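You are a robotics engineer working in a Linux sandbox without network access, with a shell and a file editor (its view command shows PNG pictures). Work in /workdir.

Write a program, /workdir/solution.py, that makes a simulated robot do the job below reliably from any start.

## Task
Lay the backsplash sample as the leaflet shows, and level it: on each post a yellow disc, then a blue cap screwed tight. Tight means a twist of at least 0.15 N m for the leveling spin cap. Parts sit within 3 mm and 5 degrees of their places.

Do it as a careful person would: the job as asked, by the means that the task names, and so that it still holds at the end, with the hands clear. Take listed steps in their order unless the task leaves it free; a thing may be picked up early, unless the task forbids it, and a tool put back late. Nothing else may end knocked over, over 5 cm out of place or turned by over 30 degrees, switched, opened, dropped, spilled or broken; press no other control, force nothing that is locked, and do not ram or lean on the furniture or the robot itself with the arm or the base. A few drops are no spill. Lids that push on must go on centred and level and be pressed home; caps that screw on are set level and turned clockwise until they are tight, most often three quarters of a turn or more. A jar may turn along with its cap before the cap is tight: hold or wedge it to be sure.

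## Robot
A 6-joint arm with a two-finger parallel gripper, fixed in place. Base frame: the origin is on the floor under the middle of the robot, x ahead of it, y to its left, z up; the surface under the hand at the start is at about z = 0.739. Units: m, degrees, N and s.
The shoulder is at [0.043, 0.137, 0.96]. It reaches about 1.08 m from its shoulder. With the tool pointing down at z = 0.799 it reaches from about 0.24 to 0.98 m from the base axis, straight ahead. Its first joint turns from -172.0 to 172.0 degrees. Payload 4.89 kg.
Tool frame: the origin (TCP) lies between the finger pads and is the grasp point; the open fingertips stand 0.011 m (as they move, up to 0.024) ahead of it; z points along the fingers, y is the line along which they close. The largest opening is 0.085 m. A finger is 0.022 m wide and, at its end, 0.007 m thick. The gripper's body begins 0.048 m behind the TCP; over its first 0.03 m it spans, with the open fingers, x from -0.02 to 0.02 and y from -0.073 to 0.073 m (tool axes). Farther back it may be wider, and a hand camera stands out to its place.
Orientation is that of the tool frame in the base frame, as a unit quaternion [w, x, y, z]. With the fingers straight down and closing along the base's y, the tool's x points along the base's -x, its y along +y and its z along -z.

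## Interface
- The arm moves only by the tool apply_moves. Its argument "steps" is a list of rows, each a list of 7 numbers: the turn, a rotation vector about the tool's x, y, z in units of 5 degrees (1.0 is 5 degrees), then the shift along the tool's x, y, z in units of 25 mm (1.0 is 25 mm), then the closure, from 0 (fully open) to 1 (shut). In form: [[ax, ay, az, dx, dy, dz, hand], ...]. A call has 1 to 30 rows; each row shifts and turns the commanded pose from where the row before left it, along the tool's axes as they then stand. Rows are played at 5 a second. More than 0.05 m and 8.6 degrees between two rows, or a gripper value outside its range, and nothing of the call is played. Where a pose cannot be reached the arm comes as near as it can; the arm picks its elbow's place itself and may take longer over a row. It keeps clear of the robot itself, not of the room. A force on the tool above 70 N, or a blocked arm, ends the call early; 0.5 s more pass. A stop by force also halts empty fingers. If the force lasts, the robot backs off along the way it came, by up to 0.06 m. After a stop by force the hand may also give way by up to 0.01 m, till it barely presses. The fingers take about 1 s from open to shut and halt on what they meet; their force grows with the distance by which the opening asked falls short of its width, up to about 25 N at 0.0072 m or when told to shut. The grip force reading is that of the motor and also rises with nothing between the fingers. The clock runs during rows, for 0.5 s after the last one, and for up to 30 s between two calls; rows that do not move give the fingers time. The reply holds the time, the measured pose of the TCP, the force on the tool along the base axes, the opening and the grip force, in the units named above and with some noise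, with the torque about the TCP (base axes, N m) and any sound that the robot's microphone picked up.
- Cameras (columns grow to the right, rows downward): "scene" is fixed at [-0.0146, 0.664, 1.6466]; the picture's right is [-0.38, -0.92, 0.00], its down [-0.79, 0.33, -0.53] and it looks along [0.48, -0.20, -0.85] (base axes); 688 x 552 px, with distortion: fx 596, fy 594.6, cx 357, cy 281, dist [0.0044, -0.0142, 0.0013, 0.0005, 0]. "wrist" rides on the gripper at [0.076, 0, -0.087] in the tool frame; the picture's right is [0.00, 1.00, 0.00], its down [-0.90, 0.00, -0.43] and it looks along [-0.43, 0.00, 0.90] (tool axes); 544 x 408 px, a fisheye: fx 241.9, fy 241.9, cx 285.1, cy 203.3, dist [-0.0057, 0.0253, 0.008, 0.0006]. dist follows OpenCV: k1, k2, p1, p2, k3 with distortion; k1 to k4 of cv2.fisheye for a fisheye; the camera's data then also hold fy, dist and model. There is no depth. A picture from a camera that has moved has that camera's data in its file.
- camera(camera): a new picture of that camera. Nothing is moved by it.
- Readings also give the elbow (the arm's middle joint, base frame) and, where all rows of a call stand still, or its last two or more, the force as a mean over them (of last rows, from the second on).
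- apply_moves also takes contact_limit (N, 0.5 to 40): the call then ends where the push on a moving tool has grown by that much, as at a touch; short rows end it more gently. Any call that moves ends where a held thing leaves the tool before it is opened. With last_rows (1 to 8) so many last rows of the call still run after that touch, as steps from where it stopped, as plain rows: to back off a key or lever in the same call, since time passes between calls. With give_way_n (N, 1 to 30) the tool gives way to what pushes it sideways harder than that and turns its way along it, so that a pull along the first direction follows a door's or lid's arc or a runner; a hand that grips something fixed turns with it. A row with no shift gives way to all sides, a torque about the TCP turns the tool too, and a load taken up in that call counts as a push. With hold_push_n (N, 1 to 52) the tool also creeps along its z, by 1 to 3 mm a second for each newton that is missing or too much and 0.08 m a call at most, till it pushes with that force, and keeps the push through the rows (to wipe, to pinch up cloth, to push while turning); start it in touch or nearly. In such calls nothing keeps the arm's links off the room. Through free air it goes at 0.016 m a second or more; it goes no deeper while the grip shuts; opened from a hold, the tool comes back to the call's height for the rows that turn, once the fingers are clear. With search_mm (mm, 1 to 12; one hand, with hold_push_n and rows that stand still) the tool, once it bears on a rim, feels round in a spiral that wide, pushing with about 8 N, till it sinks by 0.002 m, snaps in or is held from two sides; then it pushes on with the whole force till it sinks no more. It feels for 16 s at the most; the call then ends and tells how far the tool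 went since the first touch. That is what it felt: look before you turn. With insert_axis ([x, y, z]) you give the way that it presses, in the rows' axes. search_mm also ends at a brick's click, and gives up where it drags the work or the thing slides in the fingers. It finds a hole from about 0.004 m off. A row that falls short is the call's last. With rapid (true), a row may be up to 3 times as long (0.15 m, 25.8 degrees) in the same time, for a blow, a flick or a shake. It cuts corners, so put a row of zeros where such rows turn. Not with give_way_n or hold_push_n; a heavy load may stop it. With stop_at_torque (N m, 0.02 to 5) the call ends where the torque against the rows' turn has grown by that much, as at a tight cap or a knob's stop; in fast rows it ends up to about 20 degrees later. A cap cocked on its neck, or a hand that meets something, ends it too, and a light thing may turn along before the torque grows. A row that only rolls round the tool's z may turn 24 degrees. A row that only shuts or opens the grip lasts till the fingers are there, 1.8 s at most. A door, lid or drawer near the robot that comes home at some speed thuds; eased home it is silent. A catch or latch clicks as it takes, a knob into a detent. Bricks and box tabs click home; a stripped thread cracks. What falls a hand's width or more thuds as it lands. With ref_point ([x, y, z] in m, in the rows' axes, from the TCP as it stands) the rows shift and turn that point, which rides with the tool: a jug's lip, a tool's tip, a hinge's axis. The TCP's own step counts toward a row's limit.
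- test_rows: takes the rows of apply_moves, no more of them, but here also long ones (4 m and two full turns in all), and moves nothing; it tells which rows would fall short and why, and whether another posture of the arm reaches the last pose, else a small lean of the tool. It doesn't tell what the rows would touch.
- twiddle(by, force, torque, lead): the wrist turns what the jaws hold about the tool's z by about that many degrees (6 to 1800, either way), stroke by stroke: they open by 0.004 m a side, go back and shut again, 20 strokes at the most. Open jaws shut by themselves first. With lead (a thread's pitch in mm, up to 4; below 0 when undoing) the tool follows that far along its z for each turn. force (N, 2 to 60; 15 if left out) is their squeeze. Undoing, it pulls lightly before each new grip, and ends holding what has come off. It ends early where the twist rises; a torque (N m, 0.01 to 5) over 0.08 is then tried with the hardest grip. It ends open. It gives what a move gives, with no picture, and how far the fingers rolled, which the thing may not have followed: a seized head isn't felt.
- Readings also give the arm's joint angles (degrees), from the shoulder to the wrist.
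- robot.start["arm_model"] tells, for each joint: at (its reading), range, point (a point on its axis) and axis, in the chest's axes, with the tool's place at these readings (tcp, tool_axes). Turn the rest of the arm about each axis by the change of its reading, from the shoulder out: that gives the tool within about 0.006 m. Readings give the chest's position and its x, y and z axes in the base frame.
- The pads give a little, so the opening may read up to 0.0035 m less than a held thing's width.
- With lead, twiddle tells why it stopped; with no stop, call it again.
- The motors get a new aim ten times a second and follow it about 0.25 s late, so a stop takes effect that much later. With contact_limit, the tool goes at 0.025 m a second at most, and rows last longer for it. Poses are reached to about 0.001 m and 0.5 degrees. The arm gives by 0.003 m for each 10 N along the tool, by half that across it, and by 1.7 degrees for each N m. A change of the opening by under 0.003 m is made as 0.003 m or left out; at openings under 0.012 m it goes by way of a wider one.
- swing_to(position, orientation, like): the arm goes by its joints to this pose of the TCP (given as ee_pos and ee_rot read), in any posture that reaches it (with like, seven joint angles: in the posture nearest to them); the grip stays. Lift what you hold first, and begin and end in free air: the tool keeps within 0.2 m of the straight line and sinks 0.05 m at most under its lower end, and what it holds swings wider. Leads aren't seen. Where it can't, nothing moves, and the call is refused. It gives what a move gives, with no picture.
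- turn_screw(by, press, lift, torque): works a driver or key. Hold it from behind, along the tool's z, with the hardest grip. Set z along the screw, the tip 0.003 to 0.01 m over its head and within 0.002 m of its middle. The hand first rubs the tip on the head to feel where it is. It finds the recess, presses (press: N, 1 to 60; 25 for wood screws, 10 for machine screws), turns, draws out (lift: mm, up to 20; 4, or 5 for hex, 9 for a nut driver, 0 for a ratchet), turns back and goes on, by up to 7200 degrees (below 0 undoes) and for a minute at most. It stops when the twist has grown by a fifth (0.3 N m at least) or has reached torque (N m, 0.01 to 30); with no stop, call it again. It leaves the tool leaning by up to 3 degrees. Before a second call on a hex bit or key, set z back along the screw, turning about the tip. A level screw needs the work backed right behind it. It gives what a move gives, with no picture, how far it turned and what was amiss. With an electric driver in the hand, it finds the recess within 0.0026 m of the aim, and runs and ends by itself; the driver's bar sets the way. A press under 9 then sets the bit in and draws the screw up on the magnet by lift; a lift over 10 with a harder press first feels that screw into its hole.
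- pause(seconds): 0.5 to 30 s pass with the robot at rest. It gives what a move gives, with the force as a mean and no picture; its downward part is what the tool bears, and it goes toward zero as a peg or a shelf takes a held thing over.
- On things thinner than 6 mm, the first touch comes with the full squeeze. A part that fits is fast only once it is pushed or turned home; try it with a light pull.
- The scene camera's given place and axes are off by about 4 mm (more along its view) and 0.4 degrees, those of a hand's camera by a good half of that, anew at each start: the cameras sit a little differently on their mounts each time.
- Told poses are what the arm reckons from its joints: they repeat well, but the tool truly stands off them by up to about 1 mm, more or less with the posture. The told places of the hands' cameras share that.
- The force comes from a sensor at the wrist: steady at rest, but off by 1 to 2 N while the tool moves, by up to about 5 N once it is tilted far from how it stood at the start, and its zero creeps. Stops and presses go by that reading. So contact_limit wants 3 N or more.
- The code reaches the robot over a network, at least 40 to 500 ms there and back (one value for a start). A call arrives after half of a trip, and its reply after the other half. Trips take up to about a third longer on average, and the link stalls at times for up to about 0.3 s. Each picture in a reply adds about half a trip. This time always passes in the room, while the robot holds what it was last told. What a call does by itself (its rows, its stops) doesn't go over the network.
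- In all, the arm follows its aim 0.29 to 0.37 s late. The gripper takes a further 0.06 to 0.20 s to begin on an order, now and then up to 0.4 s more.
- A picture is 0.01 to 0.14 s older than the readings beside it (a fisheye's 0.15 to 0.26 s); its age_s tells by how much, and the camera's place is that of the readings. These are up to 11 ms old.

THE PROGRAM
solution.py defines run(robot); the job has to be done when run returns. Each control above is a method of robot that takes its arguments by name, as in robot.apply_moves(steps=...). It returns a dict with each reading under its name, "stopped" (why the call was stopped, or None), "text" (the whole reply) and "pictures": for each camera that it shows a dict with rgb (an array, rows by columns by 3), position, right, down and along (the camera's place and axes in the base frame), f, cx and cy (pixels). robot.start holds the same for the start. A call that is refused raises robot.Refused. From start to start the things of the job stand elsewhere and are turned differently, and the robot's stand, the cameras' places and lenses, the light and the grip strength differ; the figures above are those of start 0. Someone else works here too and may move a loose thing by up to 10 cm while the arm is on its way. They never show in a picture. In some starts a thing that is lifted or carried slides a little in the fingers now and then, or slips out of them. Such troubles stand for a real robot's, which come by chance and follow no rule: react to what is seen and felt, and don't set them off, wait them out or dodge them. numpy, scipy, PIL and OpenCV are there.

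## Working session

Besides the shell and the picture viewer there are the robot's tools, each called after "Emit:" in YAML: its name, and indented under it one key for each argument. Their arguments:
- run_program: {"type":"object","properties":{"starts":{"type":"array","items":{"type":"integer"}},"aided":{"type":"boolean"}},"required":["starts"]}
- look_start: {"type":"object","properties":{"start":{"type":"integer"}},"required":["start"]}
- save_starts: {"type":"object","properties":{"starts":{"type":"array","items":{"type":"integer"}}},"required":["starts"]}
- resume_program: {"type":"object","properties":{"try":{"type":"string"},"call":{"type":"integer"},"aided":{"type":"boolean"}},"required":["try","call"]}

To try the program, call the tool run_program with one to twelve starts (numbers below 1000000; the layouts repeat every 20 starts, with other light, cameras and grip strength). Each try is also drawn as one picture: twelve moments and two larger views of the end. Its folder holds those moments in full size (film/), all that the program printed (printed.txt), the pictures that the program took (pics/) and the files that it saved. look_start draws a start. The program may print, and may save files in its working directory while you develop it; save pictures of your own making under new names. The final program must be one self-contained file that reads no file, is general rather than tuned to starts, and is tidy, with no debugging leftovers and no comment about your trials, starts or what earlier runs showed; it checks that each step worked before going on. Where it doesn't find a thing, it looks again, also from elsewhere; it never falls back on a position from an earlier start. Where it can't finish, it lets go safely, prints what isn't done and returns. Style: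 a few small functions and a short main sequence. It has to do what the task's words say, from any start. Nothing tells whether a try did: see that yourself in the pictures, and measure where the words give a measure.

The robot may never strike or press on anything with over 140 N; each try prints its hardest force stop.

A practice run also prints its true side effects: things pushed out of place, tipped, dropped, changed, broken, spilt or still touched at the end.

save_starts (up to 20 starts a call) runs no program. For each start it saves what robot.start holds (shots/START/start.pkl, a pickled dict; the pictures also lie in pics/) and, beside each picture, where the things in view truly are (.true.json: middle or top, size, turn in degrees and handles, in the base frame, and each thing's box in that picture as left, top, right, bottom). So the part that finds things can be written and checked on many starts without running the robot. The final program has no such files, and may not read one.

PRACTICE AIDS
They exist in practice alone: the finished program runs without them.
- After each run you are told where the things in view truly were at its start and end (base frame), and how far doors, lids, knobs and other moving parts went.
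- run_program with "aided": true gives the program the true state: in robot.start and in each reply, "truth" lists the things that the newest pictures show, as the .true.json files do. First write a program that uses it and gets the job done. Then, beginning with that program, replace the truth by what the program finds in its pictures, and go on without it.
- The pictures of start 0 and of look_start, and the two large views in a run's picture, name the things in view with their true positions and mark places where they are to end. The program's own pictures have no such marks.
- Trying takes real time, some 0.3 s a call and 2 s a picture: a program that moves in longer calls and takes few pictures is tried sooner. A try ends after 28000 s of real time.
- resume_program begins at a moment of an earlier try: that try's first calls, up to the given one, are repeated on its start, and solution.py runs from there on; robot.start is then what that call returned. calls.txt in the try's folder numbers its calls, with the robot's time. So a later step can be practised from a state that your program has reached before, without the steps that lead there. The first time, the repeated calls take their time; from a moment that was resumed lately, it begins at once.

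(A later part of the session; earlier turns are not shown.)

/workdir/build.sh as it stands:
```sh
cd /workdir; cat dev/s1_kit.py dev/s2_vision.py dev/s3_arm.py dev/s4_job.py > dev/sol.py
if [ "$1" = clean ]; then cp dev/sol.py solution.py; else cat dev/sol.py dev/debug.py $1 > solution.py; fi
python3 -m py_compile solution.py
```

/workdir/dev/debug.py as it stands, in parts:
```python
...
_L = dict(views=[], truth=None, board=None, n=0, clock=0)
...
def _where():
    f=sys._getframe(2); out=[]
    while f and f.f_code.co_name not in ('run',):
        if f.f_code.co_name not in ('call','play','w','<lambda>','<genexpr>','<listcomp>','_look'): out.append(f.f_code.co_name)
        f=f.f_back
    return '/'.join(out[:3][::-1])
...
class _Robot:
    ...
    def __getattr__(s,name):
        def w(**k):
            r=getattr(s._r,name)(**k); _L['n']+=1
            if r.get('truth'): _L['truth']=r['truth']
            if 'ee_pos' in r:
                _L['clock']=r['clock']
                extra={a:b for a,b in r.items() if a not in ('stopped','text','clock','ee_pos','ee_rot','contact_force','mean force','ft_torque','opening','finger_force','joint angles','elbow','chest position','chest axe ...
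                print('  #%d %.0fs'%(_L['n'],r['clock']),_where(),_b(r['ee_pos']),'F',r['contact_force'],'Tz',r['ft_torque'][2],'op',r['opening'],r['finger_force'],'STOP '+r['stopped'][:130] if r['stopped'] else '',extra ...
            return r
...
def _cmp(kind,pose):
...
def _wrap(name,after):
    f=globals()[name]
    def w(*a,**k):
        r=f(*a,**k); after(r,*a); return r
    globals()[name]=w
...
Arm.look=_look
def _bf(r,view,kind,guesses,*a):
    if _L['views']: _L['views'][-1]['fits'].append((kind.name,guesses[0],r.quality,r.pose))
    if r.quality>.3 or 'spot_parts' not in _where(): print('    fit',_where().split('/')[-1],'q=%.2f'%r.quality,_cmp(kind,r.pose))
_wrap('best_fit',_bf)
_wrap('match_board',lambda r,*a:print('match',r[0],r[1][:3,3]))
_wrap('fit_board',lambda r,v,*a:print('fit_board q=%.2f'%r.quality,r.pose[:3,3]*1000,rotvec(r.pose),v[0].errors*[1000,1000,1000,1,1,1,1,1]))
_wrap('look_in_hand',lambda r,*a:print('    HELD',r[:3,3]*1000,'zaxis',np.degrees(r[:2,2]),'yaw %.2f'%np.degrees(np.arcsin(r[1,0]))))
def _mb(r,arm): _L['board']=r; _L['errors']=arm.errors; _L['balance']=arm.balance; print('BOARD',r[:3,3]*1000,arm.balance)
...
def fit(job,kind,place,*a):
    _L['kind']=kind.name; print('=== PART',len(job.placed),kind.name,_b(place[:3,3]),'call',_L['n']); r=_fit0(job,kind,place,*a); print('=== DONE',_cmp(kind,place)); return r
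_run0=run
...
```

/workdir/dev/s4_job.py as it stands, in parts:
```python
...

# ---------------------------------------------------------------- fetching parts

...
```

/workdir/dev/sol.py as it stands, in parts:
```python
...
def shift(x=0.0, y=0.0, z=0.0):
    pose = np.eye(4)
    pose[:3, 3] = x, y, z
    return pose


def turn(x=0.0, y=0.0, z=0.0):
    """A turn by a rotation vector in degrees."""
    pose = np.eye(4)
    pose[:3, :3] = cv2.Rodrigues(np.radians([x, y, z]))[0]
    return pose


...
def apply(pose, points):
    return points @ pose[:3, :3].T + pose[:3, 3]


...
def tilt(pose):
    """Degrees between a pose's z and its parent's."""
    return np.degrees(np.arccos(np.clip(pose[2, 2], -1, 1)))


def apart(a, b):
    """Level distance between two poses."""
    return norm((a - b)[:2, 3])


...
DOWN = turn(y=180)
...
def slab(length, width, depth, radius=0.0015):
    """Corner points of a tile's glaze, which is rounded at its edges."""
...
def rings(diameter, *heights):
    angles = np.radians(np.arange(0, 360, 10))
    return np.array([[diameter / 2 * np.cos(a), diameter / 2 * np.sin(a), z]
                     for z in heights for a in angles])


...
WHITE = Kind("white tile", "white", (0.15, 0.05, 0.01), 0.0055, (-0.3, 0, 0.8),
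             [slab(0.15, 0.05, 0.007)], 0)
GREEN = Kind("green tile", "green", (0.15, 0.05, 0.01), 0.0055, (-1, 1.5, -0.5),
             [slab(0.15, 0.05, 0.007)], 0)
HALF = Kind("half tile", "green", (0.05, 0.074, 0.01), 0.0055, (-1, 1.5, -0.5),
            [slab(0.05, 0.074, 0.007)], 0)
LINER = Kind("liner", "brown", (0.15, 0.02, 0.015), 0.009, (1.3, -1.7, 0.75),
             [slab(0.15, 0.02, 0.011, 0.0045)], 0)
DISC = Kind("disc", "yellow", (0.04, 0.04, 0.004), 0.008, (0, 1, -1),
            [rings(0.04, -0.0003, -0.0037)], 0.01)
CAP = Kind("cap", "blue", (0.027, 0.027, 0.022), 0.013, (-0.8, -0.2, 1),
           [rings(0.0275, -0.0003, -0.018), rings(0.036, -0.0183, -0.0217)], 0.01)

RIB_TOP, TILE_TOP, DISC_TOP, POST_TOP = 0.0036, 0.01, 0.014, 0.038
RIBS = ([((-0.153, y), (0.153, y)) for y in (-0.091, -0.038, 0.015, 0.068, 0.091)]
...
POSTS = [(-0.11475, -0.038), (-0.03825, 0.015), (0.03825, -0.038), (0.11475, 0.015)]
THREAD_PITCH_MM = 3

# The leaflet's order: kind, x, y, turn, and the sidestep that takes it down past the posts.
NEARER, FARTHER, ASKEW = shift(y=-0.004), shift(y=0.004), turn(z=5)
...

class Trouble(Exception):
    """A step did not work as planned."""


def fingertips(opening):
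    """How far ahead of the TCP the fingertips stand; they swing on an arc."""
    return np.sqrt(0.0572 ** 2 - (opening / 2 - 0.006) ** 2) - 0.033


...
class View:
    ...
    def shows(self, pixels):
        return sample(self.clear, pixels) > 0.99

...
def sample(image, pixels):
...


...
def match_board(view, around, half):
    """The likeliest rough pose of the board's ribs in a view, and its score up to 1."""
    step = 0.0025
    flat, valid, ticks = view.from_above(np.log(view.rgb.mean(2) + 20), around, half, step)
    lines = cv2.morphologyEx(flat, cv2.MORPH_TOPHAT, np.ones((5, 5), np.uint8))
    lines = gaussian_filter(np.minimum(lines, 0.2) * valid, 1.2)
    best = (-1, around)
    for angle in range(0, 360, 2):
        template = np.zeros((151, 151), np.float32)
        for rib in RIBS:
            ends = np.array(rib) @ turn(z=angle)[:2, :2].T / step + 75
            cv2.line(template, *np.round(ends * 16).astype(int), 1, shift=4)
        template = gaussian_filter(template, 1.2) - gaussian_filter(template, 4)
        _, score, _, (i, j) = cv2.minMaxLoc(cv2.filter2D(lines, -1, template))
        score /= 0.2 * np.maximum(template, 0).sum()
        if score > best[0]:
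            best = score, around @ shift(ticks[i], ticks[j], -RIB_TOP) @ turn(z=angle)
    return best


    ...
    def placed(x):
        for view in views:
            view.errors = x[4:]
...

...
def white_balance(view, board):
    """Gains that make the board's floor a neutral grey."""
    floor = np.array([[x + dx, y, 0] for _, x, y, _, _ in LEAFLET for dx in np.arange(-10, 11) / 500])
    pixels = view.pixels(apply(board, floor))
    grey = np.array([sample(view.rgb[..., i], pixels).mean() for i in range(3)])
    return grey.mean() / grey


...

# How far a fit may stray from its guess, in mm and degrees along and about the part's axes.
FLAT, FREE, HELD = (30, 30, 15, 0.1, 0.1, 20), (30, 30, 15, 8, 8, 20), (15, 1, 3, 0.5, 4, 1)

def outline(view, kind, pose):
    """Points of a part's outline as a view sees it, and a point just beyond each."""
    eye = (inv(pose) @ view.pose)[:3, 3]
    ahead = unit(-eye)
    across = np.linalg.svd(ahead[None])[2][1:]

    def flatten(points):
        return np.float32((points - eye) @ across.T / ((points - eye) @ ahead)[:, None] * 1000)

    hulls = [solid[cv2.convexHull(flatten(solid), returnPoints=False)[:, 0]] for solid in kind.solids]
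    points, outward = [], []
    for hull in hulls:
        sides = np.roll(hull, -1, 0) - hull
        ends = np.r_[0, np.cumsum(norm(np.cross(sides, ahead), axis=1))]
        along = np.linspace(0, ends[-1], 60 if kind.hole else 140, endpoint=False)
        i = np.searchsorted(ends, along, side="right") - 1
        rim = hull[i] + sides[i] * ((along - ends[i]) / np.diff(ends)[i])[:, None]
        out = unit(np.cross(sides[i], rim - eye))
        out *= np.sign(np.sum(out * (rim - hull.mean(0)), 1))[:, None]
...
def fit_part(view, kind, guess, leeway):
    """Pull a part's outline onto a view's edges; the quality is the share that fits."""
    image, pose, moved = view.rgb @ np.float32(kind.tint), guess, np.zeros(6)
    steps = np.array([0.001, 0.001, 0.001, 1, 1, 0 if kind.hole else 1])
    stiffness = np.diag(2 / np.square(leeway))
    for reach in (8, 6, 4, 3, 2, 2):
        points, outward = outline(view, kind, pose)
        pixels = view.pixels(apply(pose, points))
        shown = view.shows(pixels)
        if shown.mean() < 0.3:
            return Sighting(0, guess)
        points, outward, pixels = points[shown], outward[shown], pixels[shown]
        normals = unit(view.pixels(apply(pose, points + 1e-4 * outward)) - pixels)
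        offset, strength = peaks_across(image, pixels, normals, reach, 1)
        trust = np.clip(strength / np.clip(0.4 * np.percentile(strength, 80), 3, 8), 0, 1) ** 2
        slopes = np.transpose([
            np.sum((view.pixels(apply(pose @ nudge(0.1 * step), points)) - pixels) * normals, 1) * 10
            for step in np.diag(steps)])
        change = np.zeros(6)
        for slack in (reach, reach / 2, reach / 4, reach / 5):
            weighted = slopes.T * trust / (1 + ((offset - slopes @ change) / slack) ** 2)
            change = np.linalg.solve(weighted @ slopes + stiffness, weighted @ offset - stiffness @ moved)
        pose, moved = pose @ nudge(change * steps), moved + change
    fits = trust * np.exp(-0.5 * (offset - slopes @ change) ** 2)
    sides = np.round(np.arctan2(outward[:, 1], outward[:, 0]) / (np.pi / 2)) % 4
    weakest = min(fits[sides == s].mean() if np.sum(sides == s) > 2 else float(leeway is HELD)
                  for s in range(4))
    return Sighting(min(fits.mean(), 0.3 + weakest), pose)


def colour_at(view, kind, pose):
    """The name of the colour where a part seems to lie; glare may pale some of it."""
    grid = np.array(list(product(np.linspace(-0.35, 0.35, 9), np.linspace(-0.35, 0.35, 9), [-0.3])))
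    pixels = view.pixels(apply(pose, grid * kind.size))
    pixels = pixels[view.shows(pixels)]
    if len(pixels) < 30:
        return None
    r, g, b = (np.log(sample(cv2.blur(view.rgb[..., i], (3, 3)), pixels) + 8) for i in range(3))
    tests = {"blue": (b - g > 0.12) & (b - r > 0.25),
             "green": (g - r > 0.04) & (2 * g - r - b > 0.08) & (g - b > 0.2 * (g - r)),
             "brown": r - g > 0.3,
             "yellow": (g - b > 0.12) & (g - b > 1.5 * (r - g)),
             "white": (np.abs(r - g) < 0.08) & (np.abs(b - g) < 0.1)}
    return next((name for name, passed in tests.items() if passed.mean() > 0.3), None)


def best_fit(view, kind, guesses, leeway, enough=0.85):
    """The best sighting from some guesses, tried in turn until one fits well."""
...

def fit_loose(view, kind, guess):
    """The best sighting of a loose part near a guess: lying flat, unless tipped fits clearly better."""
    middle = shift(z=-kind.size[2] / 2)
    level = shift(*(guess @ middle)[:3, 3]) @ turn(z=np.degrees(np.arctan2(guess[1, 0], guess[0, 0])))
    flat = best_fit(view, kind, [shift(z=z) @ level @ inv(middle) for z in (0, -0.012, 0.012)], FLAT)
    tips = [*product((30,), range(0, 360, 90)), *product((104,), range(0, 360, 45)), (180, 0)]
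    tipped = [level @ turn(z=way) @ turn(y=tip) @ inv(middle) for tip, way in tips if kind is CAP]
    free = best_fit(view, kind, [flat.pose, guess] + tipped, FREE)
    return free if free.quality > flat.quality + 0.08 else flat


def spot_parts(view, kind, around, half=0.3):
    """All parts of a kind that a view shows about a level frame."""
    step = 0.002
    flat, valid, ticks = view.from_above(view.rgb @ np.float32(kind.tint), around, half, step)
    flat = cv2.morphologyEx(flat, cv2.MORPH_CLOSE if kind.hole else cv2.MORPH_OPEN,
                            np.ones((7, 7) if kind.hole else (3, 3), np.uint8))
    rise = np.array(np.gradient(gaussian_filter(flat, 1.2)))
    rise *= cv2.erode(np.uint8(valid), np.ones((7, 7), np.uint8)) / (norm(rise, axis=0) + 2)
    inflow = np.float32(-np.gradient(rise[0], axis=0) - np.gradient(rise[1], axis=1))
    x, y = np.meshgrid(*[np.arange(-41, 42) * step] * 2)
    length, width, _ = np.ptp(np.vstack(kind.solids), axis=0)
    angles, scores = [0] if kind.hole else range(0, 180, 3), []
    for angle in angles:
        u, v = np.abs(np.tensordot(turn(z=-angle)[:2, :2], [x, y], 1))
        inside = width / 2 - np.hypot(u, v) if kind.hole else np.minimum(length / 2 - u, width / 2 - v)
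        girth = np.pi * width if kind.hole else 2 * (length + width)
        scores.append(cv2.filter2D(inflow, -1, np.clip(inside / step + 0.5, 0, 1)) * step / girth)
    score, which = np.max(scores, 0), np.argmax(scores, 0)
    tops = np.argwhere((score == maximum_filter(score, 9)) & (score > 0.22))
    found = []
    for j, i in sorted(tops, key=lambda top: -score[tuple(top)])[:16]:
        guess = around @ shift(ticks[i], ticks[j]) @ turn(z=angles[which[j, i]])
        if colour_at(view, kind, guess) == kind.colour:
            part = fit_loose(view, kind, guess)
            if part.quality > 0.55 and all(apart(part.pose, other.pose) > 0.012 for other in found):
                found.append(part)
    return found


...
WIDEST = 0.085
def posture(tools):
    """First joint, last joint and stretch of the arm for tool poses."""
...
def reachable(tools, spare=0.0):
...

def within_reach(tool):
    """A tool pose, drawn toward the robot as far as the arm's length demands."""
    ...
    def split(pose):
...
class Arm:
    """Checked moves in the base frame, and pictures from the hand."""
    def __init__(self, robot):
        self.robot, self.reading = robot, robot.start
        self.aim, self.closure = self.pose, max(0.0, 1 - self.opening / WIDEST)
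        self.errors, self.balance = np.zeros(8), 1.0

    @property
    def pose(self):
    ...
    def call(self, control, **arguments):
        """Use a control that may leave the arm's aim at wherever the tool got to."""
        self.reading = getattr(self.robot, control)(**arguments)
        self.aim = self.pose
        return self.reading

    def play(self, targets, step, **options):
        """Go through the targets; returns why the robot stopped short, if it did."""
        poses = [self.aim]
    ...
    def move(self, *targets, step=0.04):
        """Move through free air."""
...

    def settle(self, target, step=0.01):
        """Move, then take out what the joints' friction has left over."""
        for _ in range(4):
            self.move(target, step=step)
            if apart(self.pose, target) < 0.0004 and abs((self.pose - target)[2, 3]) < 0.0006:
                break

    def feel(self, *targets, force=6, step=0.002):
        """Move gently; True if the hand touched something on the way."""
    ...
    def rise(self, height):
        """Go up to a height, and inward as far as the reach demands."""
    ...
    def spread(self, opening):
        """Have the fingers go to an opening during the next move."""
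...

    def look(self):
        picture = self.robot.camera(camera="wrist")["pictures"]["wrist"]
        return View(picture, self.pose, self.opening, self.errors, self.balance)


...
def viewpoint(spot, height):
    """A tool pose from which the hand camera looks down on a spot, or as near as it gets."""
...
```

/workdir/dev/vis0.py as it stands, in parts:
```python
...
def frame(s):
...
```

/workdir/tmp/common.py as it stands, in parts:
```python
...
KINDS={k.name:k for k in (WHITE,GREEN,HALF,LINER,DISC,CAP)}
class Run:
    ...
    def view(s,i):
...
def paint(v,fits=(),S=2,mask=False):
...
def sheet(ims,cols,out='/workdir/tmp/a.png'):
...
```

View /workdir/tmp/a.png

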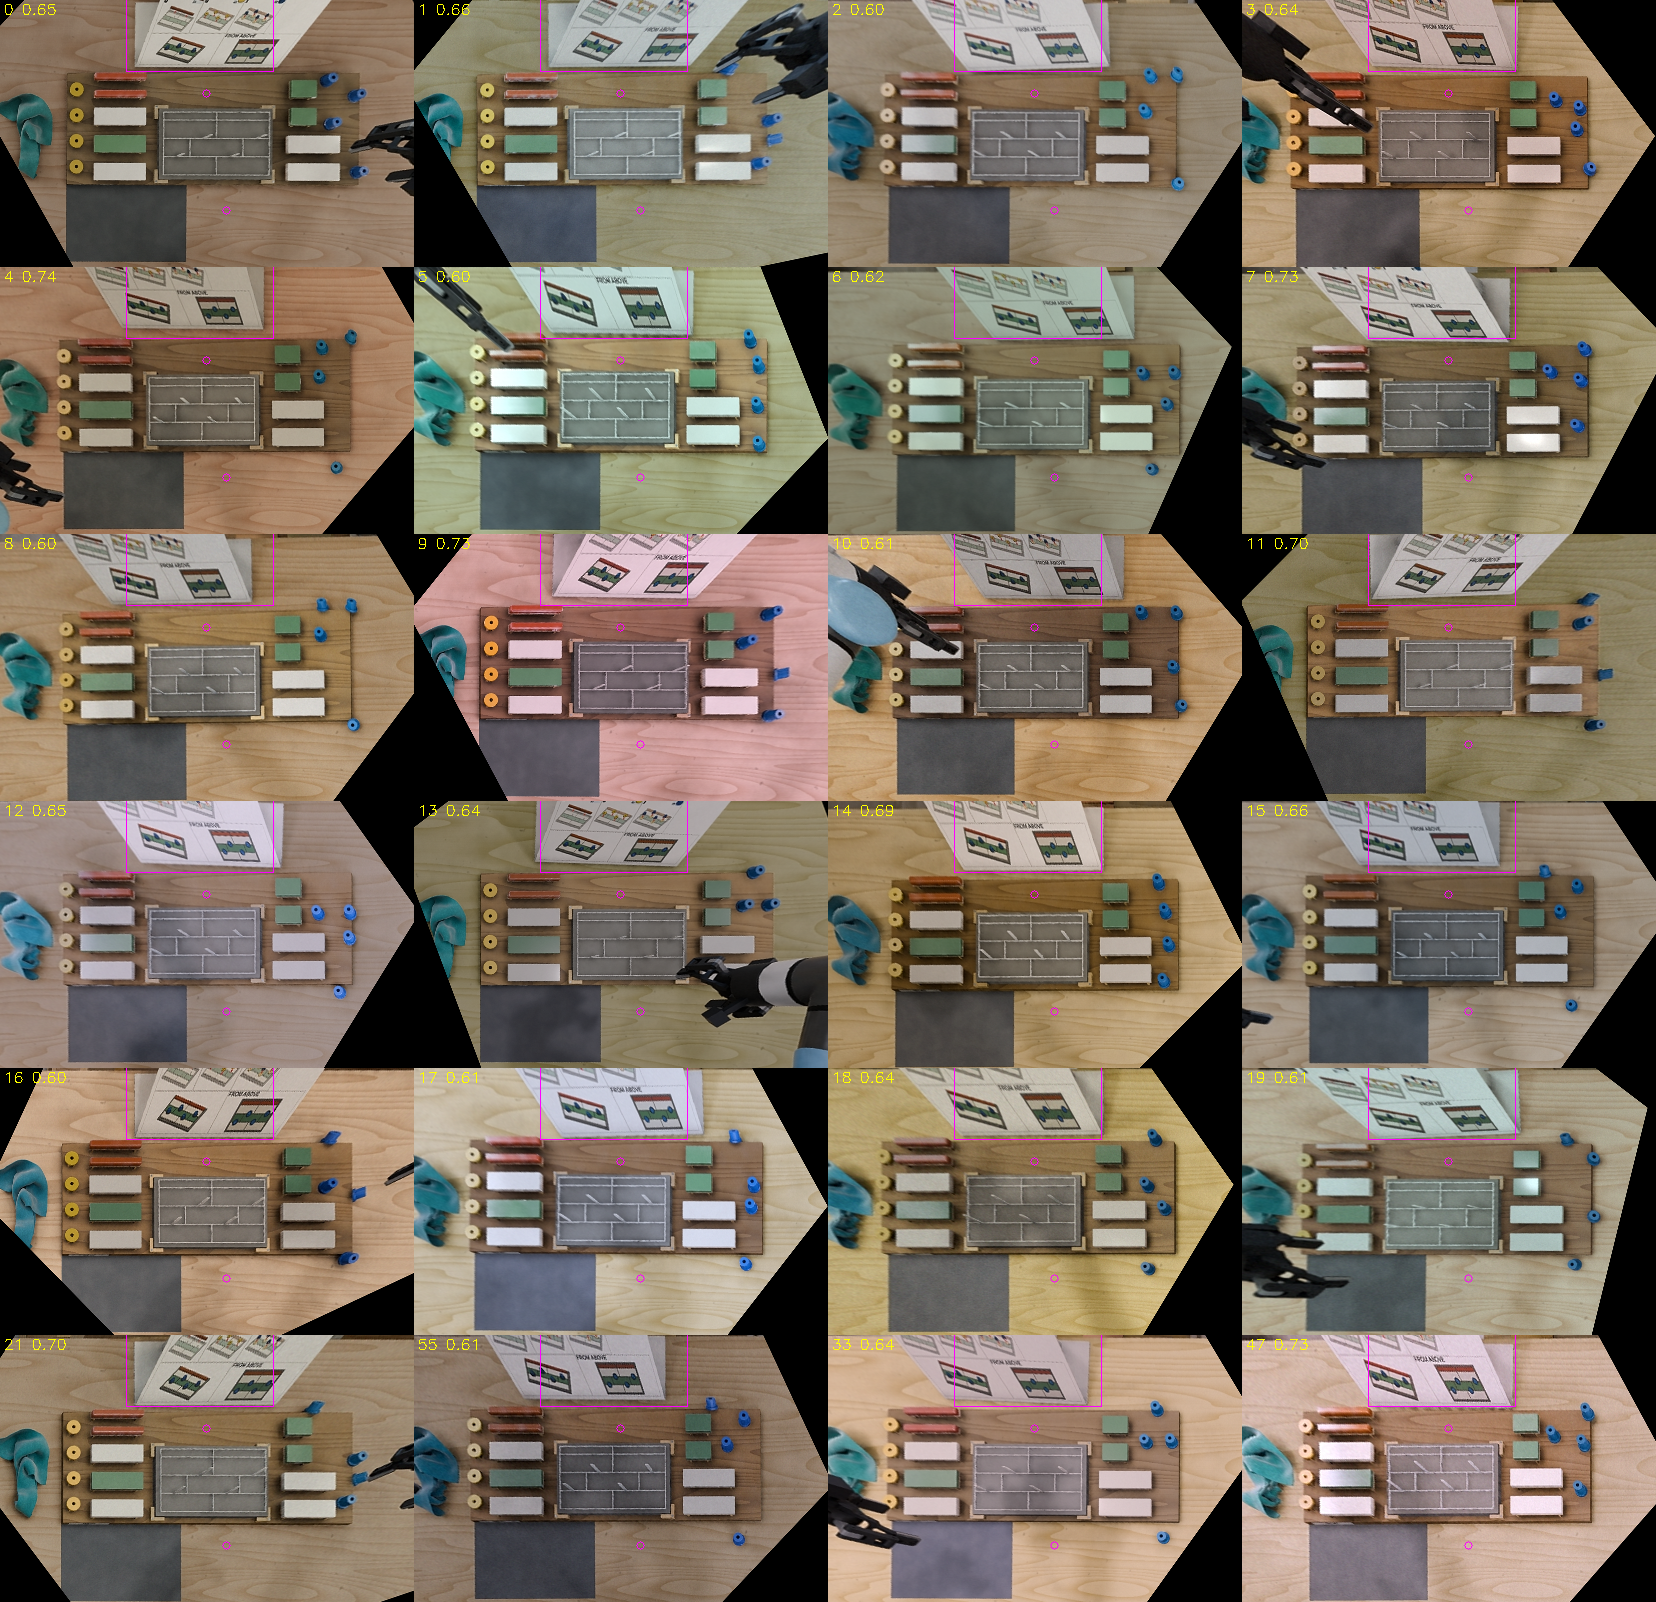

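```bash
cd /workdir && cat > tmp/t2.py <<'EOF'
from common import *
r=Run(8); ims=[]
for i,c in ((72,(240,80,330,295)),(69,(250,70,340,285)),(70,(100,80,280,295)),(71,(70,80,160,295))):
    v=r.view(i); S=4
    ims.append(paint(v,[],S)[c[1]*S:c[3]*S,c[0]*S:c[2]*S])
sheet(ims,4)
v=r.view(72); print(v.rgb[150,262:294].round().astype(int).T)
EOF
python3 tmp/t2.py
```

```text
[[ 83  82  81  79  76  74  87 129 137 144 154 154 159 163 164 165 164 164 167 169 169 166 160 151 153 174 191 193 191 162 142 112]
 [ 69  69  68  68  63  57  61  92  81  75  79  76  79  80  80  80  79  79  83  85  85  82  77  77  97 138 166 174 173 140 120  92]
 [ 49  49  50  49  45  42  46  76  61  51  50  46  46  46  45  45  44  45  49  54  54  48  44  46  73 123 156 165 162 126 104  76]]
```

View /workdir/tmp/a.png

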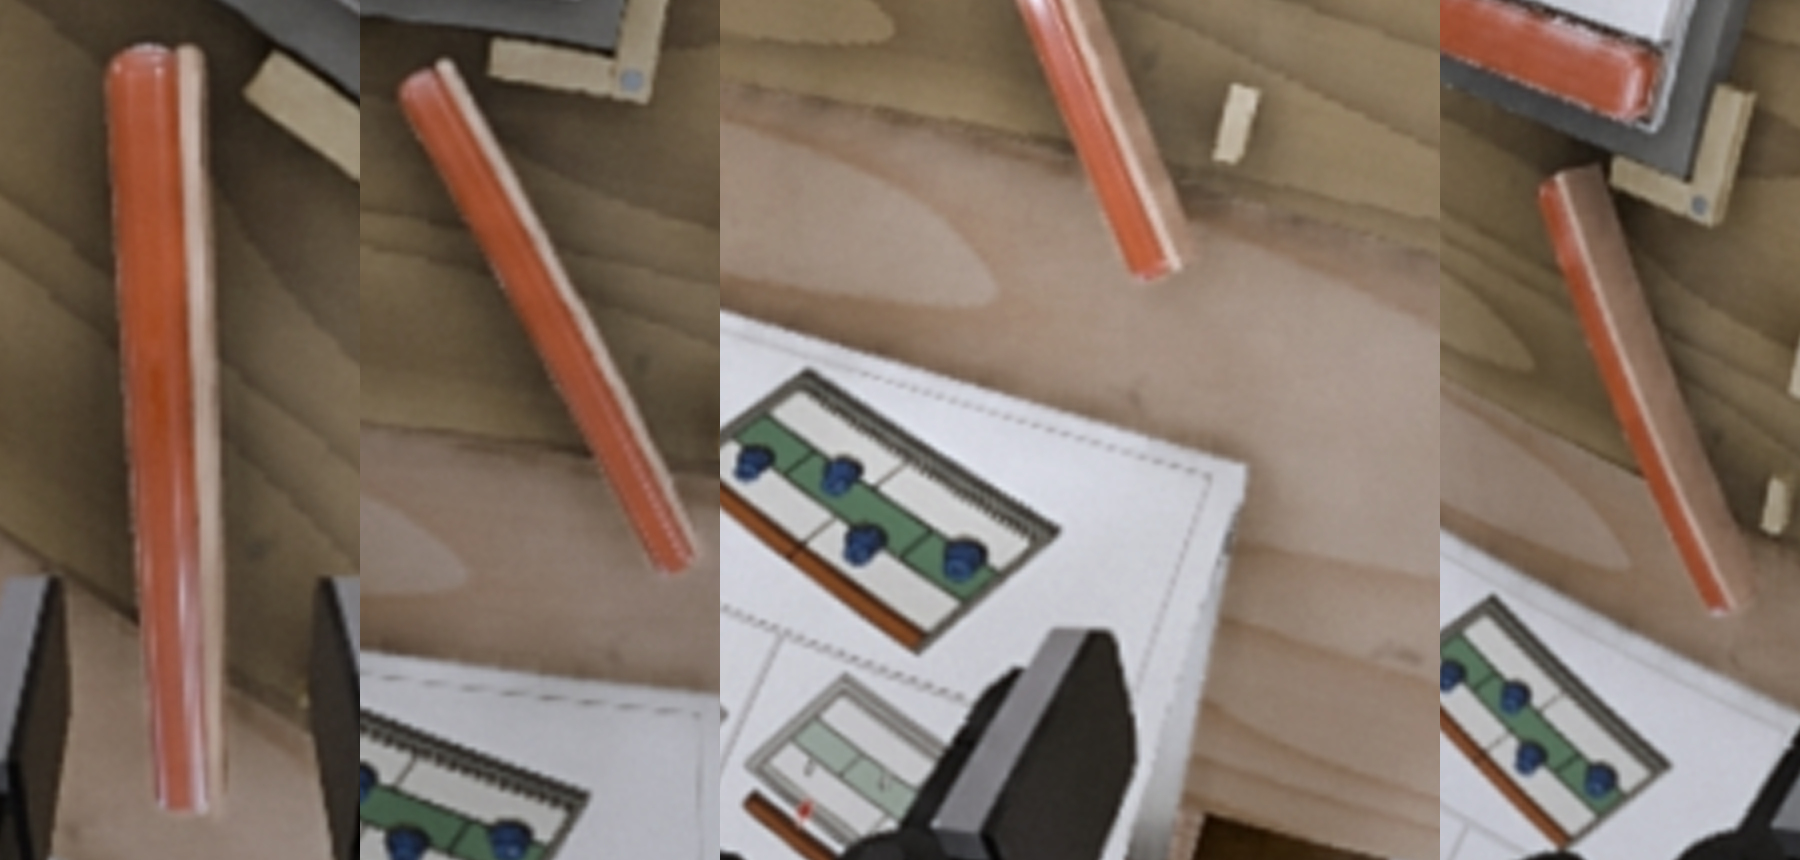

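```bash
cd /workdir && python3 - <<'EOF'
p='dev/s1_kit.py'; s=open(p).read()
a=s.index("# The leaflet's order"); b=s.index('class Trouble')
s=s[:a]+'''# The leaflet's order: kind, place on the board, and the sidestep that takes a tile past the posts.
NEARER, FARTHER, ASKEW = shift(y=-0.004), shift(y=0.004), turn(z=5)
LEAFLET = [(WHITE, shift(-0.0765, -0.0645, TILE_TOP), NEARER),
           (WHITE, shift(0.0765, -0.0645, TILE_TOP), NEARER),
           (HALF, shift(-0.11475, -0.0115, TILE_TOP) @ turn(z=90), FARTHER),
           (GREEN, shift(0, -0.0115, TILE_TOP), ASKEW),
           (HALF, shift(0.11475, -0.0115, TILE_TOP) @ turn(z=90), NEARER),
           (WHITE, shift(-0.0765, 0.0415, TILE_TOP), FARTHER),
           (WHITE, shift(0.0765, 0.0415, TILE_TOP), FARTHER),
           (LINER, shift(-0.0765, 0.0795, LINER_TOP), shift()),
           (LINER, shift(0.0765, 0.0795, LINER_TOP), shift()),
           *[(DISC, shift(*post, DISC_TOP) @ turn(z=90), None) for post in POSTS],
           *[(CAP, shift(*post, CAP_TOP) @ turn(z=90), None) for post in POSTS]]


'''+s[b:]
s=s.replace("RIB_TOP, TILE_TOP, DISC_TOP, POST_TOP = 0.0036, 0.01, 0.014, 0.038","RIB_TOP, TILE_TOP, DISC_TOP, LINER_TOP, CAP_TOP, POST_TOP = 0.0036, 0.01, 0.014, 0.015, 0.036, 0.038")
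s=s.replace("rings(0.036, -0.0183, -0.0217)], 0.01)\n","rings(0.036, -0.0183, -0.0217)], 0.01)\nKINDS = WHITE, GREEN, HALF, LINER, DISC, CAP\n")
s=s.replace('''def apart(a, b):''','''def heading(pose):
    return np.degrees(np.arctan2(pose[1, 0], pose[0, 0]))


def apart(a, b):''')
open(p,'w').write(s)

p='dev/s2_vision.py'; s=open(p).read()
s=s.replace("floor = np.array([[x + dx, y, 0] for _, x, y, _, _ in LEAFLET for dx in np.arange(-10, 11) / 500])","floor = np.array(list(product(np.linspace(-0.14, 0.14, 29), np.linspace(-0.08, 0.08, 17), [0])))")
a=s.index('# How far a fit may'); b=s.index('def outline')
s=s[:a]+'''# How far a fit seeks edges (pixels) and may stray from its guess (mm and degrees, in the
# part's axes), and the score of a side that is out of sight.
Leeway = namedtuple("Leeway", "reach spread unseen")
STILL = Leeway(3, (1.5, 0.5, 0.7, 0.3, 0.5, 0.5), 1)
SLID = Leeway(8, (15, 0.5, 3, 0.3, 4, 0.5), 1)
FLAT = Leeway(8, (30, 30, 15, 0.1, 0.1, 20), 0)
FREE = Leeway(8, (30, 30, 15, 8, 8, 20), 0)


'''+s[b:]
s=s.replace('''    hulls = [solid[cv2.convexHull(flatten(solid), returnPoints=False)[:, 0]] for solid in kind.solids]
''','''    from_below = not kind.hole and eye[2] < -kind.size[2]  # then only the near side shows glaze
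    solids = [solid[solid[:, 1] * eye[1] > 0] if from_below else solid for solid in kind.solids]
    hulls = [solid[cv2.convexHull(flatten(solid), returnPoints=False)[:, 0]] for solid in solids]
''')
s=s.replace("np.square(leeway))","np.square(leeway.spread))").replace("    for reach in (8, 6, 4, 3, 2, 2):\n        points, outward","    for reach in np.minimum((8, 6, 4, 3, 2, 2), leeway.reach):\n        points, outward")
s=s.replace('''else float(leeway is HELD)
                  for s in range(4))''','''else leeway.unseen
                  for s in range(4))''')
a=s.index('def colour_at'); b=s.index('    pixels = pixels[view.shows(pixels)]')
s=s[:a]+'''def upper_face(kind, part):
    """The frame of the face that a tile turns up, in its own frame, and its size seen that way."""
    roll = 0 if kind.hole else 90 * round(np.degrees(np.arctan2(-part[2, 1], part[2, 2])) / 90)
    length, width, height = kind.size
    size = (length, height, width) if roll % 180 else kind.size
    return shift(z=-height / 2) @ turn(x=roll) @ shift(z=size[2] / 2), size


def colour_at(view, kind, pose):
    """The name of the colour where a part seems to lie; glare may pale some of it."""
    face, size = upper_face(kind, pose)
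    grid = np.array(list(product(*[np.linspace(-0.35, 0.35, 9)] * 2, [-0.3 if kind.hole else 0])))
    pixels = view.pixels(apply(pose @ face, grid * size))
'''+s[b:]
a=s.index('def fit_loose'); b=s.index('def spot_parts')
s=s[:a]+'''def ways_to_lie(kind):
    """The turns by which a part may have tipped over."""
    if kind is CAP:
        tips = [*product((30,), range(0, 360, 90)), *product((104,), range(0, 360, 45)), (180, 0)]
        return [turn(z=way) @ turn(y=tip) for tip, way in tips]
    if kind is LINER:
        return [turn(x=90), turn(x=-90)]
    return [turn(x=20), turn(x=-20), turn(y=12), turn(y=-12)]


def foot_first(view, liner):
    """A liner on its side, mirrored if need be so that its pale foot lies where the view has it."""
    foot = np.array([[x, 0.01 * np.sign(liner[2, 1]), -0.013] for x in np.linspace(-0.06, 0.06, 25)])
    return max(liner, liner @ shift(z=-0.011) @ turn(y=180),
               key=lambda pose: sample(view.rgb[..., 1], view.pixels(apply(pose, foot))).mean())


def fit_loose(view, kind, guess):
    """The best sighting of a loose part near a guess: lying flat, unless tipped fits clearly better."""
    top = shift(z=kind.size[2] / 2)
    middle = shift(*(guess @ inv(top))[:3, 3]) @ turn(z=heading(guess))
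    flat = best_fit(view, kind, [shift(z=z) @ middle @ top for z in (0, -0.012, 0.012)], FLAT)
    tipped = [middle @ way @ top for way in ways_to_lie(kind)]
    free = best_fit(view, kind, [flat.pose, guess] + tipped, FREE)
    if free.quality < flat.quality + 0.08:
        return flat
    return free._replace(pose=foot_first(view, free.pose)) if kind is LINER and tilt(free.pose) > 60 else free


'''+s[b:]
s=s.replace('''def spot_parts(view, kind, around, half=0.3):
    """All parts of a kind that a view shows about a level frame."""
''','''def likely_poses(view, kind, around):
    """Where something of a kind's shape and colour shows in a view, about a level frame."""
''').replace("around, half, step)\n    flat = cv2.morph","around, 0.3, step)\n    flat = cv2.morph")
a=s.index('    found = []\n    for j, i in sorted(tops')
s=s[:a]+'''    poses = [around @ shift(ticks[i], ticks[j]) @ turn(z=angles[which[j, i]])
             for j, i in sorted(tops, key=lambda top: -score[tuple(top)])[:60]]
    return [pose for pose in poses if colour_at(view, kind, pose) == kind.colour]
'''
open(p,'w').write(s)

p='dev/s4_job.py'; s=open(p).read()
a=s.index('# ---------------------------------------------------------------- fetching parts')
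s=s[:a]+'''# ---------------------------------------------------------------- finding the parts

CLEAR = 0.082  # height of the TCP over the board at which fingers and parts clear the posts
LEAFLET_FOOT = 0.225  # the leaflet's stand rises beyond this y of the board
LOOKOUTS = [(-0.33, 0.02), (0.35, 0), (0, 0), (-0.17, 0.1), (0.17, 0.1), (-0.38, 0.16), (0.38, 0.18),
            (0.38, -0.15), (0.12, -0.2), (-0.12, -0.2), (-0.35, -0.13), (-0.5, 0), (0.52, 0)]


class Job:
    """What is known about the work: the board, the parts in place and the loose ones last seen."""

    def __init__(self, arm, board):
        self.arm, self.board = arm, board
        self.placed, self.leads = [], {kind.name: [] for kind in KINDS}
        for x, y in LOOKOUTS[:2]:
            spot = board @ shift(x, y)
            view = self.look_at(spot)
            for kind in KINDS:
                self.leads[kind.name] += self.loose(view, kind, spot, 0.75)

    def height(self, pose):
        return pose[2, 3] - self.board[2, 3]

    def clear_out(self):
        self.arm.rise(self.board[2, 3] + CLEAR)

    def look_at(self, spot):
        """A view from above a spot, with the hand open and well off the leaflet."""
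        x, y = (inv(self.board) @ spot)[:2, 3]
        self.clear_out()
        self.arm.spread(WIDEST)
        self.arm.move(viewpoint(self.board @ shift(x, min(y, LEAFLET_FOOT - 0.03)), 0.17))
        return self.arm.look()

    def may_be_loose(self, kind, pose):
        x, y, z = (inv(self.board) @ pose)[:3, 3]
        return (y < LEAFLET_FOOT + np.clip(abs(x - 0.02) - 0.22, 0.01, 0.12) and -0.035 < z < 0.065
                and all(apart(pose, place) > 0.012 for other, place in self.placed if other is kind))

    def loose(self, view, kind, spot, least, hints=()):
        """The loose parts of a kind that a view shows with some least quality, nearest to a spot first."""
        level = shift(*spot[:2, 3], self.board[2, 3] + 0.003)
        guesses = [pose for pose in likely_poses(view, kind, level) if self.may_be_loose(kind, pose)]
        parts = []
        for guess in [*hints, *guesses[:12]]:
            if all(apart(guess, part) > 0.015 for part in parts):
                quality, pose = fit_loose(view, kind, guess)
                new = all(apart(pose, part) > 0.015 for part in parts)
                if quality > least and new and self.may_be_loose(kind, pose):
                    parts.append(pose)
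        return sorted(parts, key=lambda part: apart(part, spot))

    def search(self, kind):
        """Look for a kind under the hand and then all round; doubtful sightings are a last resort."""
        here = self.arm.pose
        spots = [here @ shift(x=x) for x in (0, -0.08, 0.08)]
        views = []
        for spot in spots + [self.board @ shift(x, y) for x, y in LOOKOUTS]:
            views.append((self.look_at(spot), spot))
            if parts := self.loose(views[-1][0], kind, spot, 0.7):
                return parts
        if parts := [part for view, spot in views for part in self.loose(view, kind, spot, 0.5)]:
            return parts
        raise Trouble(f"no loose {kind.name} is to be seen")


# ---------------------------------------------------------------- taking parts up

def hover_over(tool):
    return shift(z=0.03) @ tool @ shift(z=-0.02)


def lowest_tip(tool, opening):
    corners = product((-0.011, 0.011), (-opening / 2 - 0.007, opening / 2 + 0.007), [fingertips(opening)])
    return apply(tool, np.array(list(corners)))[:, 2].min()


def turned_like(kind, part, other):
    """Of a part's look-alike poses, the one that is turned most like another pose."""
    spins = np.arange(0, 360, 1 if kind.hole else 180)
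    return max((part @ turn(z=spin) for spin in spins), key=lambda pose: np.sum((pose * other)[:3, :3]))


def choose_grasp(kind, part, others, failed):
    """The most upright tool pose on a part that is in reach, relative to the part."""
    face, (_, width, height) = upper_face(kind, part)
    spins = range(0, 360, 15 if kind.hole else 180)
    angles = np.array(list(product(spins, range(-180, 180, 4), range(-28, 29, 4))))
    grasps = np.tile(np.eye(4), (len(angles), 1, 1))
    grasps[:, :3, :3] = Rotation.from_euler("ZYX", angles + [0, 180, 0], degrees=True).as_matrix()
    pivot = min(kind.bite, height) / 2 + 0.001
    along = 0 if kind.hole else kind.size[0] * (0, 0, 0.14, -0.14, 0.27, -0.27)[len(failed) % 6]
    grasps = face @ shift(along, 0, -pivot) @ grasps @ shift(z=kind.bite - pivot - fingertips(width))
    tools = part @ grasps
    camera_up, fingers_askew = np.degrees(np.arcsin(np.clip(tools[:, 2, :2].T, -1, 1)))
    lean = np.degrees(np.arccos(np.clip(-tools[:, 2, 2], -1, 1)))
    usable = (reachable(tools, 0.004) & reachable(hover_over(tools), 0.004)
              & (lean < 50) & (camera_up > -22))
    cost = (np.abs(angles[:, 1]) + 3 * np.abs(angles[:, 2]) + 0.6 * lean + np.abs(fingers_askew)
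            + 0.02 * np.abs(posture(tools)[1] - 30))
    for other in others if kind.hole else []:
        x, y, _ = np.abs((inv(tools) @ other)[:, :3, 3].T)
        cost += 1500 * np.clip(np.minimum(0.035 - x, width / 2 + 0.05 - y), 0, 0.02)
    for tool in failed:
        cost += 15 * (tools[:, :3, 1] @ tool[:3, 1]) ** 8
    if not usable.any():
        raise Trouble(f"a {kind.name} lies out of reach")
    return grasps[np.argmin(np.where(usable, cost, np.inf))]


def approach(job, kind, failed):
    """Hover over a loose part until a close look confirms it; returns it and the tool's pose on it."""
    arm, leads = job.arm, job.leads[kind.name]
    if not leads:
        leads += job.search(kind)
    part, others = leads.pop(0), leads
    hover = None
    for _ in range(6):
        tool = part @ choose_grasp(kind, part, others, [t for t in failed if apart(t, part) < 0.06])
        if hover is not None and norm((hover - hover_over(tool))[:3, 3]) < 0.008:
            return part, tool
        hover = hover_over(tool)
        job.clear_out()
        arm.spread(max(kind.size[1] + 0.014, 0.046))
        arm.move(within_reach(shift(z=max(0, CLEAR - job.height(hover))) @ hover), hover)
        parts = job.loose(arm.look(), kind, part, 0.6, hints=[part])
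        if not parts:
            raise Trouble(f"a {kind.name} is not where it was seen")
        part, *others = parts
    raise Trouble(f"the looks at a {kind.name} disagree")


def pick(job, kind, failed):
    """Take up a loose part, and note in the arm how it is held."""
    arm = job.arm
    part, tool = approach(job, kind, failed)
    face, (_, width, height) = upper_face(kind, part)
    failed.append(tool)
    arm.spread(width + (0.018 if kind is CAP else 0.012))
    arm.move(hover_over(tool))
    arm.settle(tool @ shift(z=-kind.bite - 0.006), within=0.0007)
    swing = shift(z=fingertips(width) - fingertips(arm.opening))
    if arm.feel(tool @ swing, step=0.004):
        planned, tool = tool, arm.pose @ inv(swing) @ shift(z=-0.0004)
        if norm((tool - planned)[:3, 3]) > kind.bite - min(height / 3, 0.005):
            raise Trouble(f"something is in the fingers' way at a {kind.name}")
    arm.move(tool)
    arm.grip(0)
    if not -0.004 < arm.opening - width < (0.011 if kind is CAP else 0.003):
        arm.grip(width + 0.015)
        raise Trouble(f"the fingers missed a {kind.name}")
    failed.pop()
    squared = inv(arm.pose) @ turned_like(kind, part @ face, arm.pose @ DOWN)
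    pitch = np.degrees(np.arctan2(squared[0, 2], squared[2, 2]))
    flip = np.round(inv(part @ face) @ arm.pose @ squared) if not kind.hole else shift()
    arm.held = shift(squared[0, 3], 0, squared[2, 3]) @ turn(y=pitch) @ flip @ inv(face) @ flip
    job.clear_out()
    look_in_hand(arm, kind)


def look_in_hand(arm, kind):
    """See where a held part sits in the fingers now; it may have slid or swung."""
    view, grip = arm.look(), shift(z=fingertips(arm.opening) - 0.004)
    found = best_fit(view, kind, [arm.pose @ arm.held], STILL)
    if found.quality < 0.8:
        slips = [shift(), shift(z=0.005)] + [slip for sign in (1, -1) for slip in (
            shift(x=sign * 0.007), turn(y=sign * 12), shift(x=sign * 0.015), turn(y=sign * 28))]
        slid = best_fit(view, kind, [arm.pose @ grip @ slip @ inv(grip) @ arm.held for slip in slips], SLID)
        found = slid if slid.quality > found.quality + 0.1 else found
    if found.quality < 0.45:
        raise Trouble(f"the {kind.name} is not in the fingers as it should be")
    arm.held = inv(arm.pose) @ found.pose


def set_aside(job, kind):
    """Stand a held part on the table before the board, as upright as the hand can."""
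    arm = job.arm
    x, y, z = arm.held[:3, 2]
    roll = np.clip(-np.degrees(np.arcsin(y)), -52, 52)
    pitch = np.clip(np.degrees(np.arctan2(x, -z)), -25, 45) if abs(roll) < 45 else 0
    spin = 90 if kind.hole or kind is HALF or abs(roll) > 45 else 0
    tool = job.board @ shift(0.06, -0.23, CLEAR) @ turn(z=spin) @ DOWN @ turn(x=roll) @ turn(y=pitch)
    job.clear_out()
    arm.move(shift(*(tool - arm.aim)[:3, 3]) @ arm.aim, tool)
    body = np.vstack(kind.solids) if kind.hole else slab(*kind.size)
    drop = min(apply(tool @ arm.held, body)[:, 2].min(), lowest_tip(tool, arm.opening)) - job.board[2, 3]
    arm.move(shift(z=-drop) @ tool)
    arm.feel(shift(z=-drop - 0.04) @ tool, force=5)
    arm.move(shift(z=0.001 + abs(roll) / 15000) @ arm.aim)
    arm.release(0.008 if abs(roll) > 45 else 0.02)
    arm.move(arm.aim @ shift(z=-0.03), step=0.005)
    job.leads[kind.name].clear()


# ---------------------------------------------------------------- putting parts in place

def lay_tile(job, kind, place, sidestep):
    """Lower a tile past the posts and let it go just over its pocket's floor."""
    arm = job.arm
    pivot = shift(*(place - job.board)[:3, 3]) @ job.board
    for _ in range(3):
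        beside = pivot @ sidestep @ inv(pivot) @ place @ inv(arm.held)
        arm.move(shift(z=max(POST_TOP + 0.008, CLEAR - job.height(beside))) @ beside)
        touched = arm.feel(shift(z=0.019) @ beside, step=0.004)
        if not touched:
            look_in_hand(arm, kind)
            tool = place @ inv(arm.held)
            lift = max(0.001, job.board[2, 3] + TILE_TOP + 0.0003 - lowest_tip(tool, arm.opening))
            arm.settle(shift(z=kind.size[2] + 0.003) @ tool, step=0.003)
            arm.feel(shift(z=lift) @ tool)
            if (arm.pose - tool)[2, 3] < lift + 0.003:
                arm.release(0.007)
                return
        job.clear_out()
        look_in_hand(arm, kind)
    raise Trouble(f"a {kind.name} would not go into its pocket")


def press_tile(job, kind, place):
    """Feel that a tile lies on the floor, rubbing it about if it rides on a rib."""
    arm = job.arm
    opening = kind.size[1] - 0.02
    top = place @ DOWN @ shift(z=-fingertips(opening))
    arm.rise(top[2, 3] + 0.016)
    arm.spread(opening)
    arm.move(shift(z=0.016) @ top)
    for radius in (0.0015, 0.003, None):
        arm.feel(shift(z=-0.003) @ top)
        proud = (arm.pose - top)[2, 3]
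        if abs(proud) < 0.0014:
            return
        if not radius or not 0 < proud < 0.007:
            raise Trouble(f"a {kind.name} does not lie flat in its pocket")
        pressed = shift(z=proud - 0.0015) @ top
        arm.feel(*[pressed @ shift(*point) for point in rings(2 * radius, 0)[::4]], pressed, force=15)
        arm.rise(top[2, 3] + proud + 0.004)


def thread(job, kind, place):
    """Slip a disc or a cap over its post, as far down as it goes, and let go."""
    arm = job.arm
    over = POST_TOP - job.height(place) + kind.size[2]
    tool = place @ inv(arm.held)
    arm.move(shift(z=max(over + 0.012, CLEAR - job.height(tool))) @ tool)
    for dx, dy in ((0, 0), (0, 0), (0.0015, 0), (-0.0015, 0), (0, 0.001), (0, -0.001)):
        look_in_hand(arm, kind)
        tool = place @ shift(dx, dy) @ inv(arm.held)
        lift = max(0.001, job.board[2, 3] + TILE_TOP + 0.001 - lowest_tip(tool, arm.opening))
        arm.settle(shift(z=over + 0.004) @ tool)
        arm.feel(shift(z=lift) @ tool, force=5)
        if (arm.pose - tool)[2, 3] < over - 0.007:
            arm.release(0.01)
            return
        arm.rise(tool[2, 3] + over + 0.012)
    raise Trouble(f"a {kind.name} would not go over its post")


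def tighten(job, place):
    """Screw down the cap that stands on a post."""
    arm = job.arm
    arm.settle(shift(*place[:2, 3], arm.pose[2, 3]) @ turn(z=heading(place)) @ DOWN)
    for _ in range(3):
        reply = arm.call("twiddle", by=1800, force=15, torque=0.25, lead=THREAD_PITCH_MM)
        print(reply["text"])
        if reply["stopped"]:
            break
    job.clear_out()


def fit(job, kind, place, sidestep):
    """Get one part into its place, starting over when something goes wrong."""
    arm, failed = job.arm, []
    job.leads[kind.name].sort(key=lambda lead: apart(lead, place))
    for _ in range(8):
        try:
            if arm.held is not None:
                set_aside(job, kind)
            pick(job, kind, failed)
            if tilt(arm.held @ DOWN) > (20 if kind is DISC else 6):
                continue
            if kind.hole:
                thread(job, kind, place)
                if kind is CAP:
                    tighten(job, place)
            else:
                lay_tile(job, kind, place, sidestep)
                press_tile(job, kind, place)
            job.clear_out()
            arm.look()
            job.placed.append((kind, place))
            return
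        except Trouble as trouble:
            print(f"Trying again: {trouble}")
            job.leads[kind.name].clear()
    raise Trouble(f"a {kind.name} could not be put in its place")


def run(robot):
    arm = Arm(robot)
    job = Job(arm, measure_board(arm))
    for kind, place, sidestep in LEAFLET:
        fit(job, kind, job.board @ place, sidestep)
    job.look_at(job.board)
'''
open(p,'w').write(s)

p='dev/s3_arm.py'; s=open(p).read()
s=s.replace('''        self.errors, self.balance = np.zeros(8), 1.0
''','''        self.errors, self.balance = np.zeros(8), 1.0
        self.held = None  # the pose of the part in the fingers, in the tool's frame
''')
s=s.replace('''        self.aim = self.pose
        return self.reading
''','''        self.aim = self.pose
        if self.opening < 0.003:
            self.held = None
        return self.reading
''')
s=s.replace('''    def settle(self, target, step=0.01):''','''    def settle(self, target, step=0.01, within=0.0005):''')
s=s.replace("if apart(self.pose, target) < 0.0004 and abs((self.pose - target)[2, 3]) < 0.0006:","if apart(self.pose, target) < within:")
s=s.replace('''    def look(self):''','''    def release(self, by):
        self.held = None
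        self.grip(self.opening + by)

    def look(self):''')
open(p,'w').write(s)

p='dev/debug.py'; s=open(p).read()
s=s.replace("'truth','pictures',","'truth','pictures','stops so far',")
a=s.index('def _bf'); b=s.index("_wrap('match_board'")
s=s[:a]+'''def _bf(r,view,kind,guesses,*a):
    w=_where()
    if w.endswith('fit_loose'): return
    if _L['views']: _L['views'][-1]['fits'].append((kind.name,guesses[0] if type(guesses) is list else guesses,r.quality,r.pose))
    if r.quality>.45 or not w.endswith('loose'): print('    fit',w.split('/')[-1],'q=%.2f'%r.quality,_cmp(kind,r.pose))
_wrap('best_fit',_bf); _wrap('fit_loose',_bf)
'''+s[b:]
s=s.replace("_wrap('look_in_hand',lambda r,*a:print('    HELD',r[:3,3]*1000,'zaxis',np.degrees(r[:2,2]),'yaw %.2f'%np.degrees(np.arcsin(r[1,0]))))","_wrap('look_in_hand',lambda r,a,*_:print('    HELD',a.held[:3,3]*1000,'zaxis',np.degrees(np.arcsin(a.held[:2,2])),'yaw %.2f'%np.degrees(np.arcsin(a.held[1,0]))))\n_wrap('choose_grasp',lambda r,k,p,*_:print('    GRASP rel %.0f lean %.0f'%(tilt(r@DOWN),tilt(p@r@DOWN)),np.array(posture(p@r))))")
s=s.replace("    _L['kind']=kind.name; print","    if len(job.placed)<_L.get('skip',0): job.placed.append((kind,place)); job.leads[kind.name]=[p for p in job.leads[kind.name] if job.may_be_loose(kind,p)]; return\n    _L['kind']=kind.name; print")
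open(p,'w').write(s)
EOF
cat > tmp/stub.py <<'EOF'
# stub.py run skip -> dev/resume.py : skips the board measurement and the first parts when resuming
from common import *
r=Run(sys.argv[1])
open('/workdir/dev/resume.py','w').write(f'''
def measure_board(arm):
    arm.errors,arm.balance=np.array({r.L['errors'].tolist()}),np.array({r.L['balance'].tolist()})
    b=np.array({r.B.tolist()}); _mb(b,arm); _L['skip']={sys.argv[2]}; return b
''')
EOF
sh build.sh; cat > tmp/t2.py <<'EOF'
from common import *
import sol
r=Run(8)
def fakejob(r):
    j=Job.__new__(Job); j.board=r.B; j.placed=[]; return j
j=fakejob(r); ims=[]
f0=sol.fit_loose
def f(v,k,g):
    s=f0(v,k,g)
    if s.quality>.3: print('   fit %.2f'%s.quality,(inv(r.B)@s.pose@shift(z=-k.size[2]/2))[:3,3]*1000,(inv(r.B)@s.pose)[:3,2])
    return s
sol.fit_loose=f
for i in (69,70,71,72):
    v=r.view(i); t=time.time(); P=j.loose(v,LINER,v.tool,.6); print(i,len(P),time.time()-t)
print(apply(inv(r.B),np.array([0.586, 0.589, 0.761]))*1000)
EOF
python3 tmp/t2.py
```

```text
   fit 0.95 [-76.33  77.66   0.8 ] [-0.09  0.03  1.  ]
   fit 0.95 [-168.11  173.95   10.3 ] [ 0.81  0.56 -0.15]
   fit 0.56 [-137.7   132.54   23.72] [ 0.79  0.6  -0.12]
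69 2 0.5841596126556396
   fit 0.93 [-167.29  172.63   -0.65] [ 0.77  0.58 -0.27]
70 1 0.38852691650390625
   fit 0.32 [-83.84  83.6   -6.76] [-0.  0.  1.]
   fit 0.98 [-165.5   175.13   -1.75] [ 0.8   0.6  -0.02]
   fit 0.31 [-102.59   82.93   -4.71] [-0. -0.  1.]
   fit 0.45 [-156.23  131.18   18.56] [0.06 0.05 1.  ]
   fit 0.34 [-146.03   82.78   -4.79] [-0. -0.  1.]
71 1 0.67862868309021
   fit 0.73 [-168.5   173.62    6.76] [ 0.81  0.57 -0.15]
   fit 0.55 [-135.89  129.3    14.73] [ 0.78  0.62 -0.1 ]
72 1 0.6839427947998047
[-164.76  175.65   -2.07]
```

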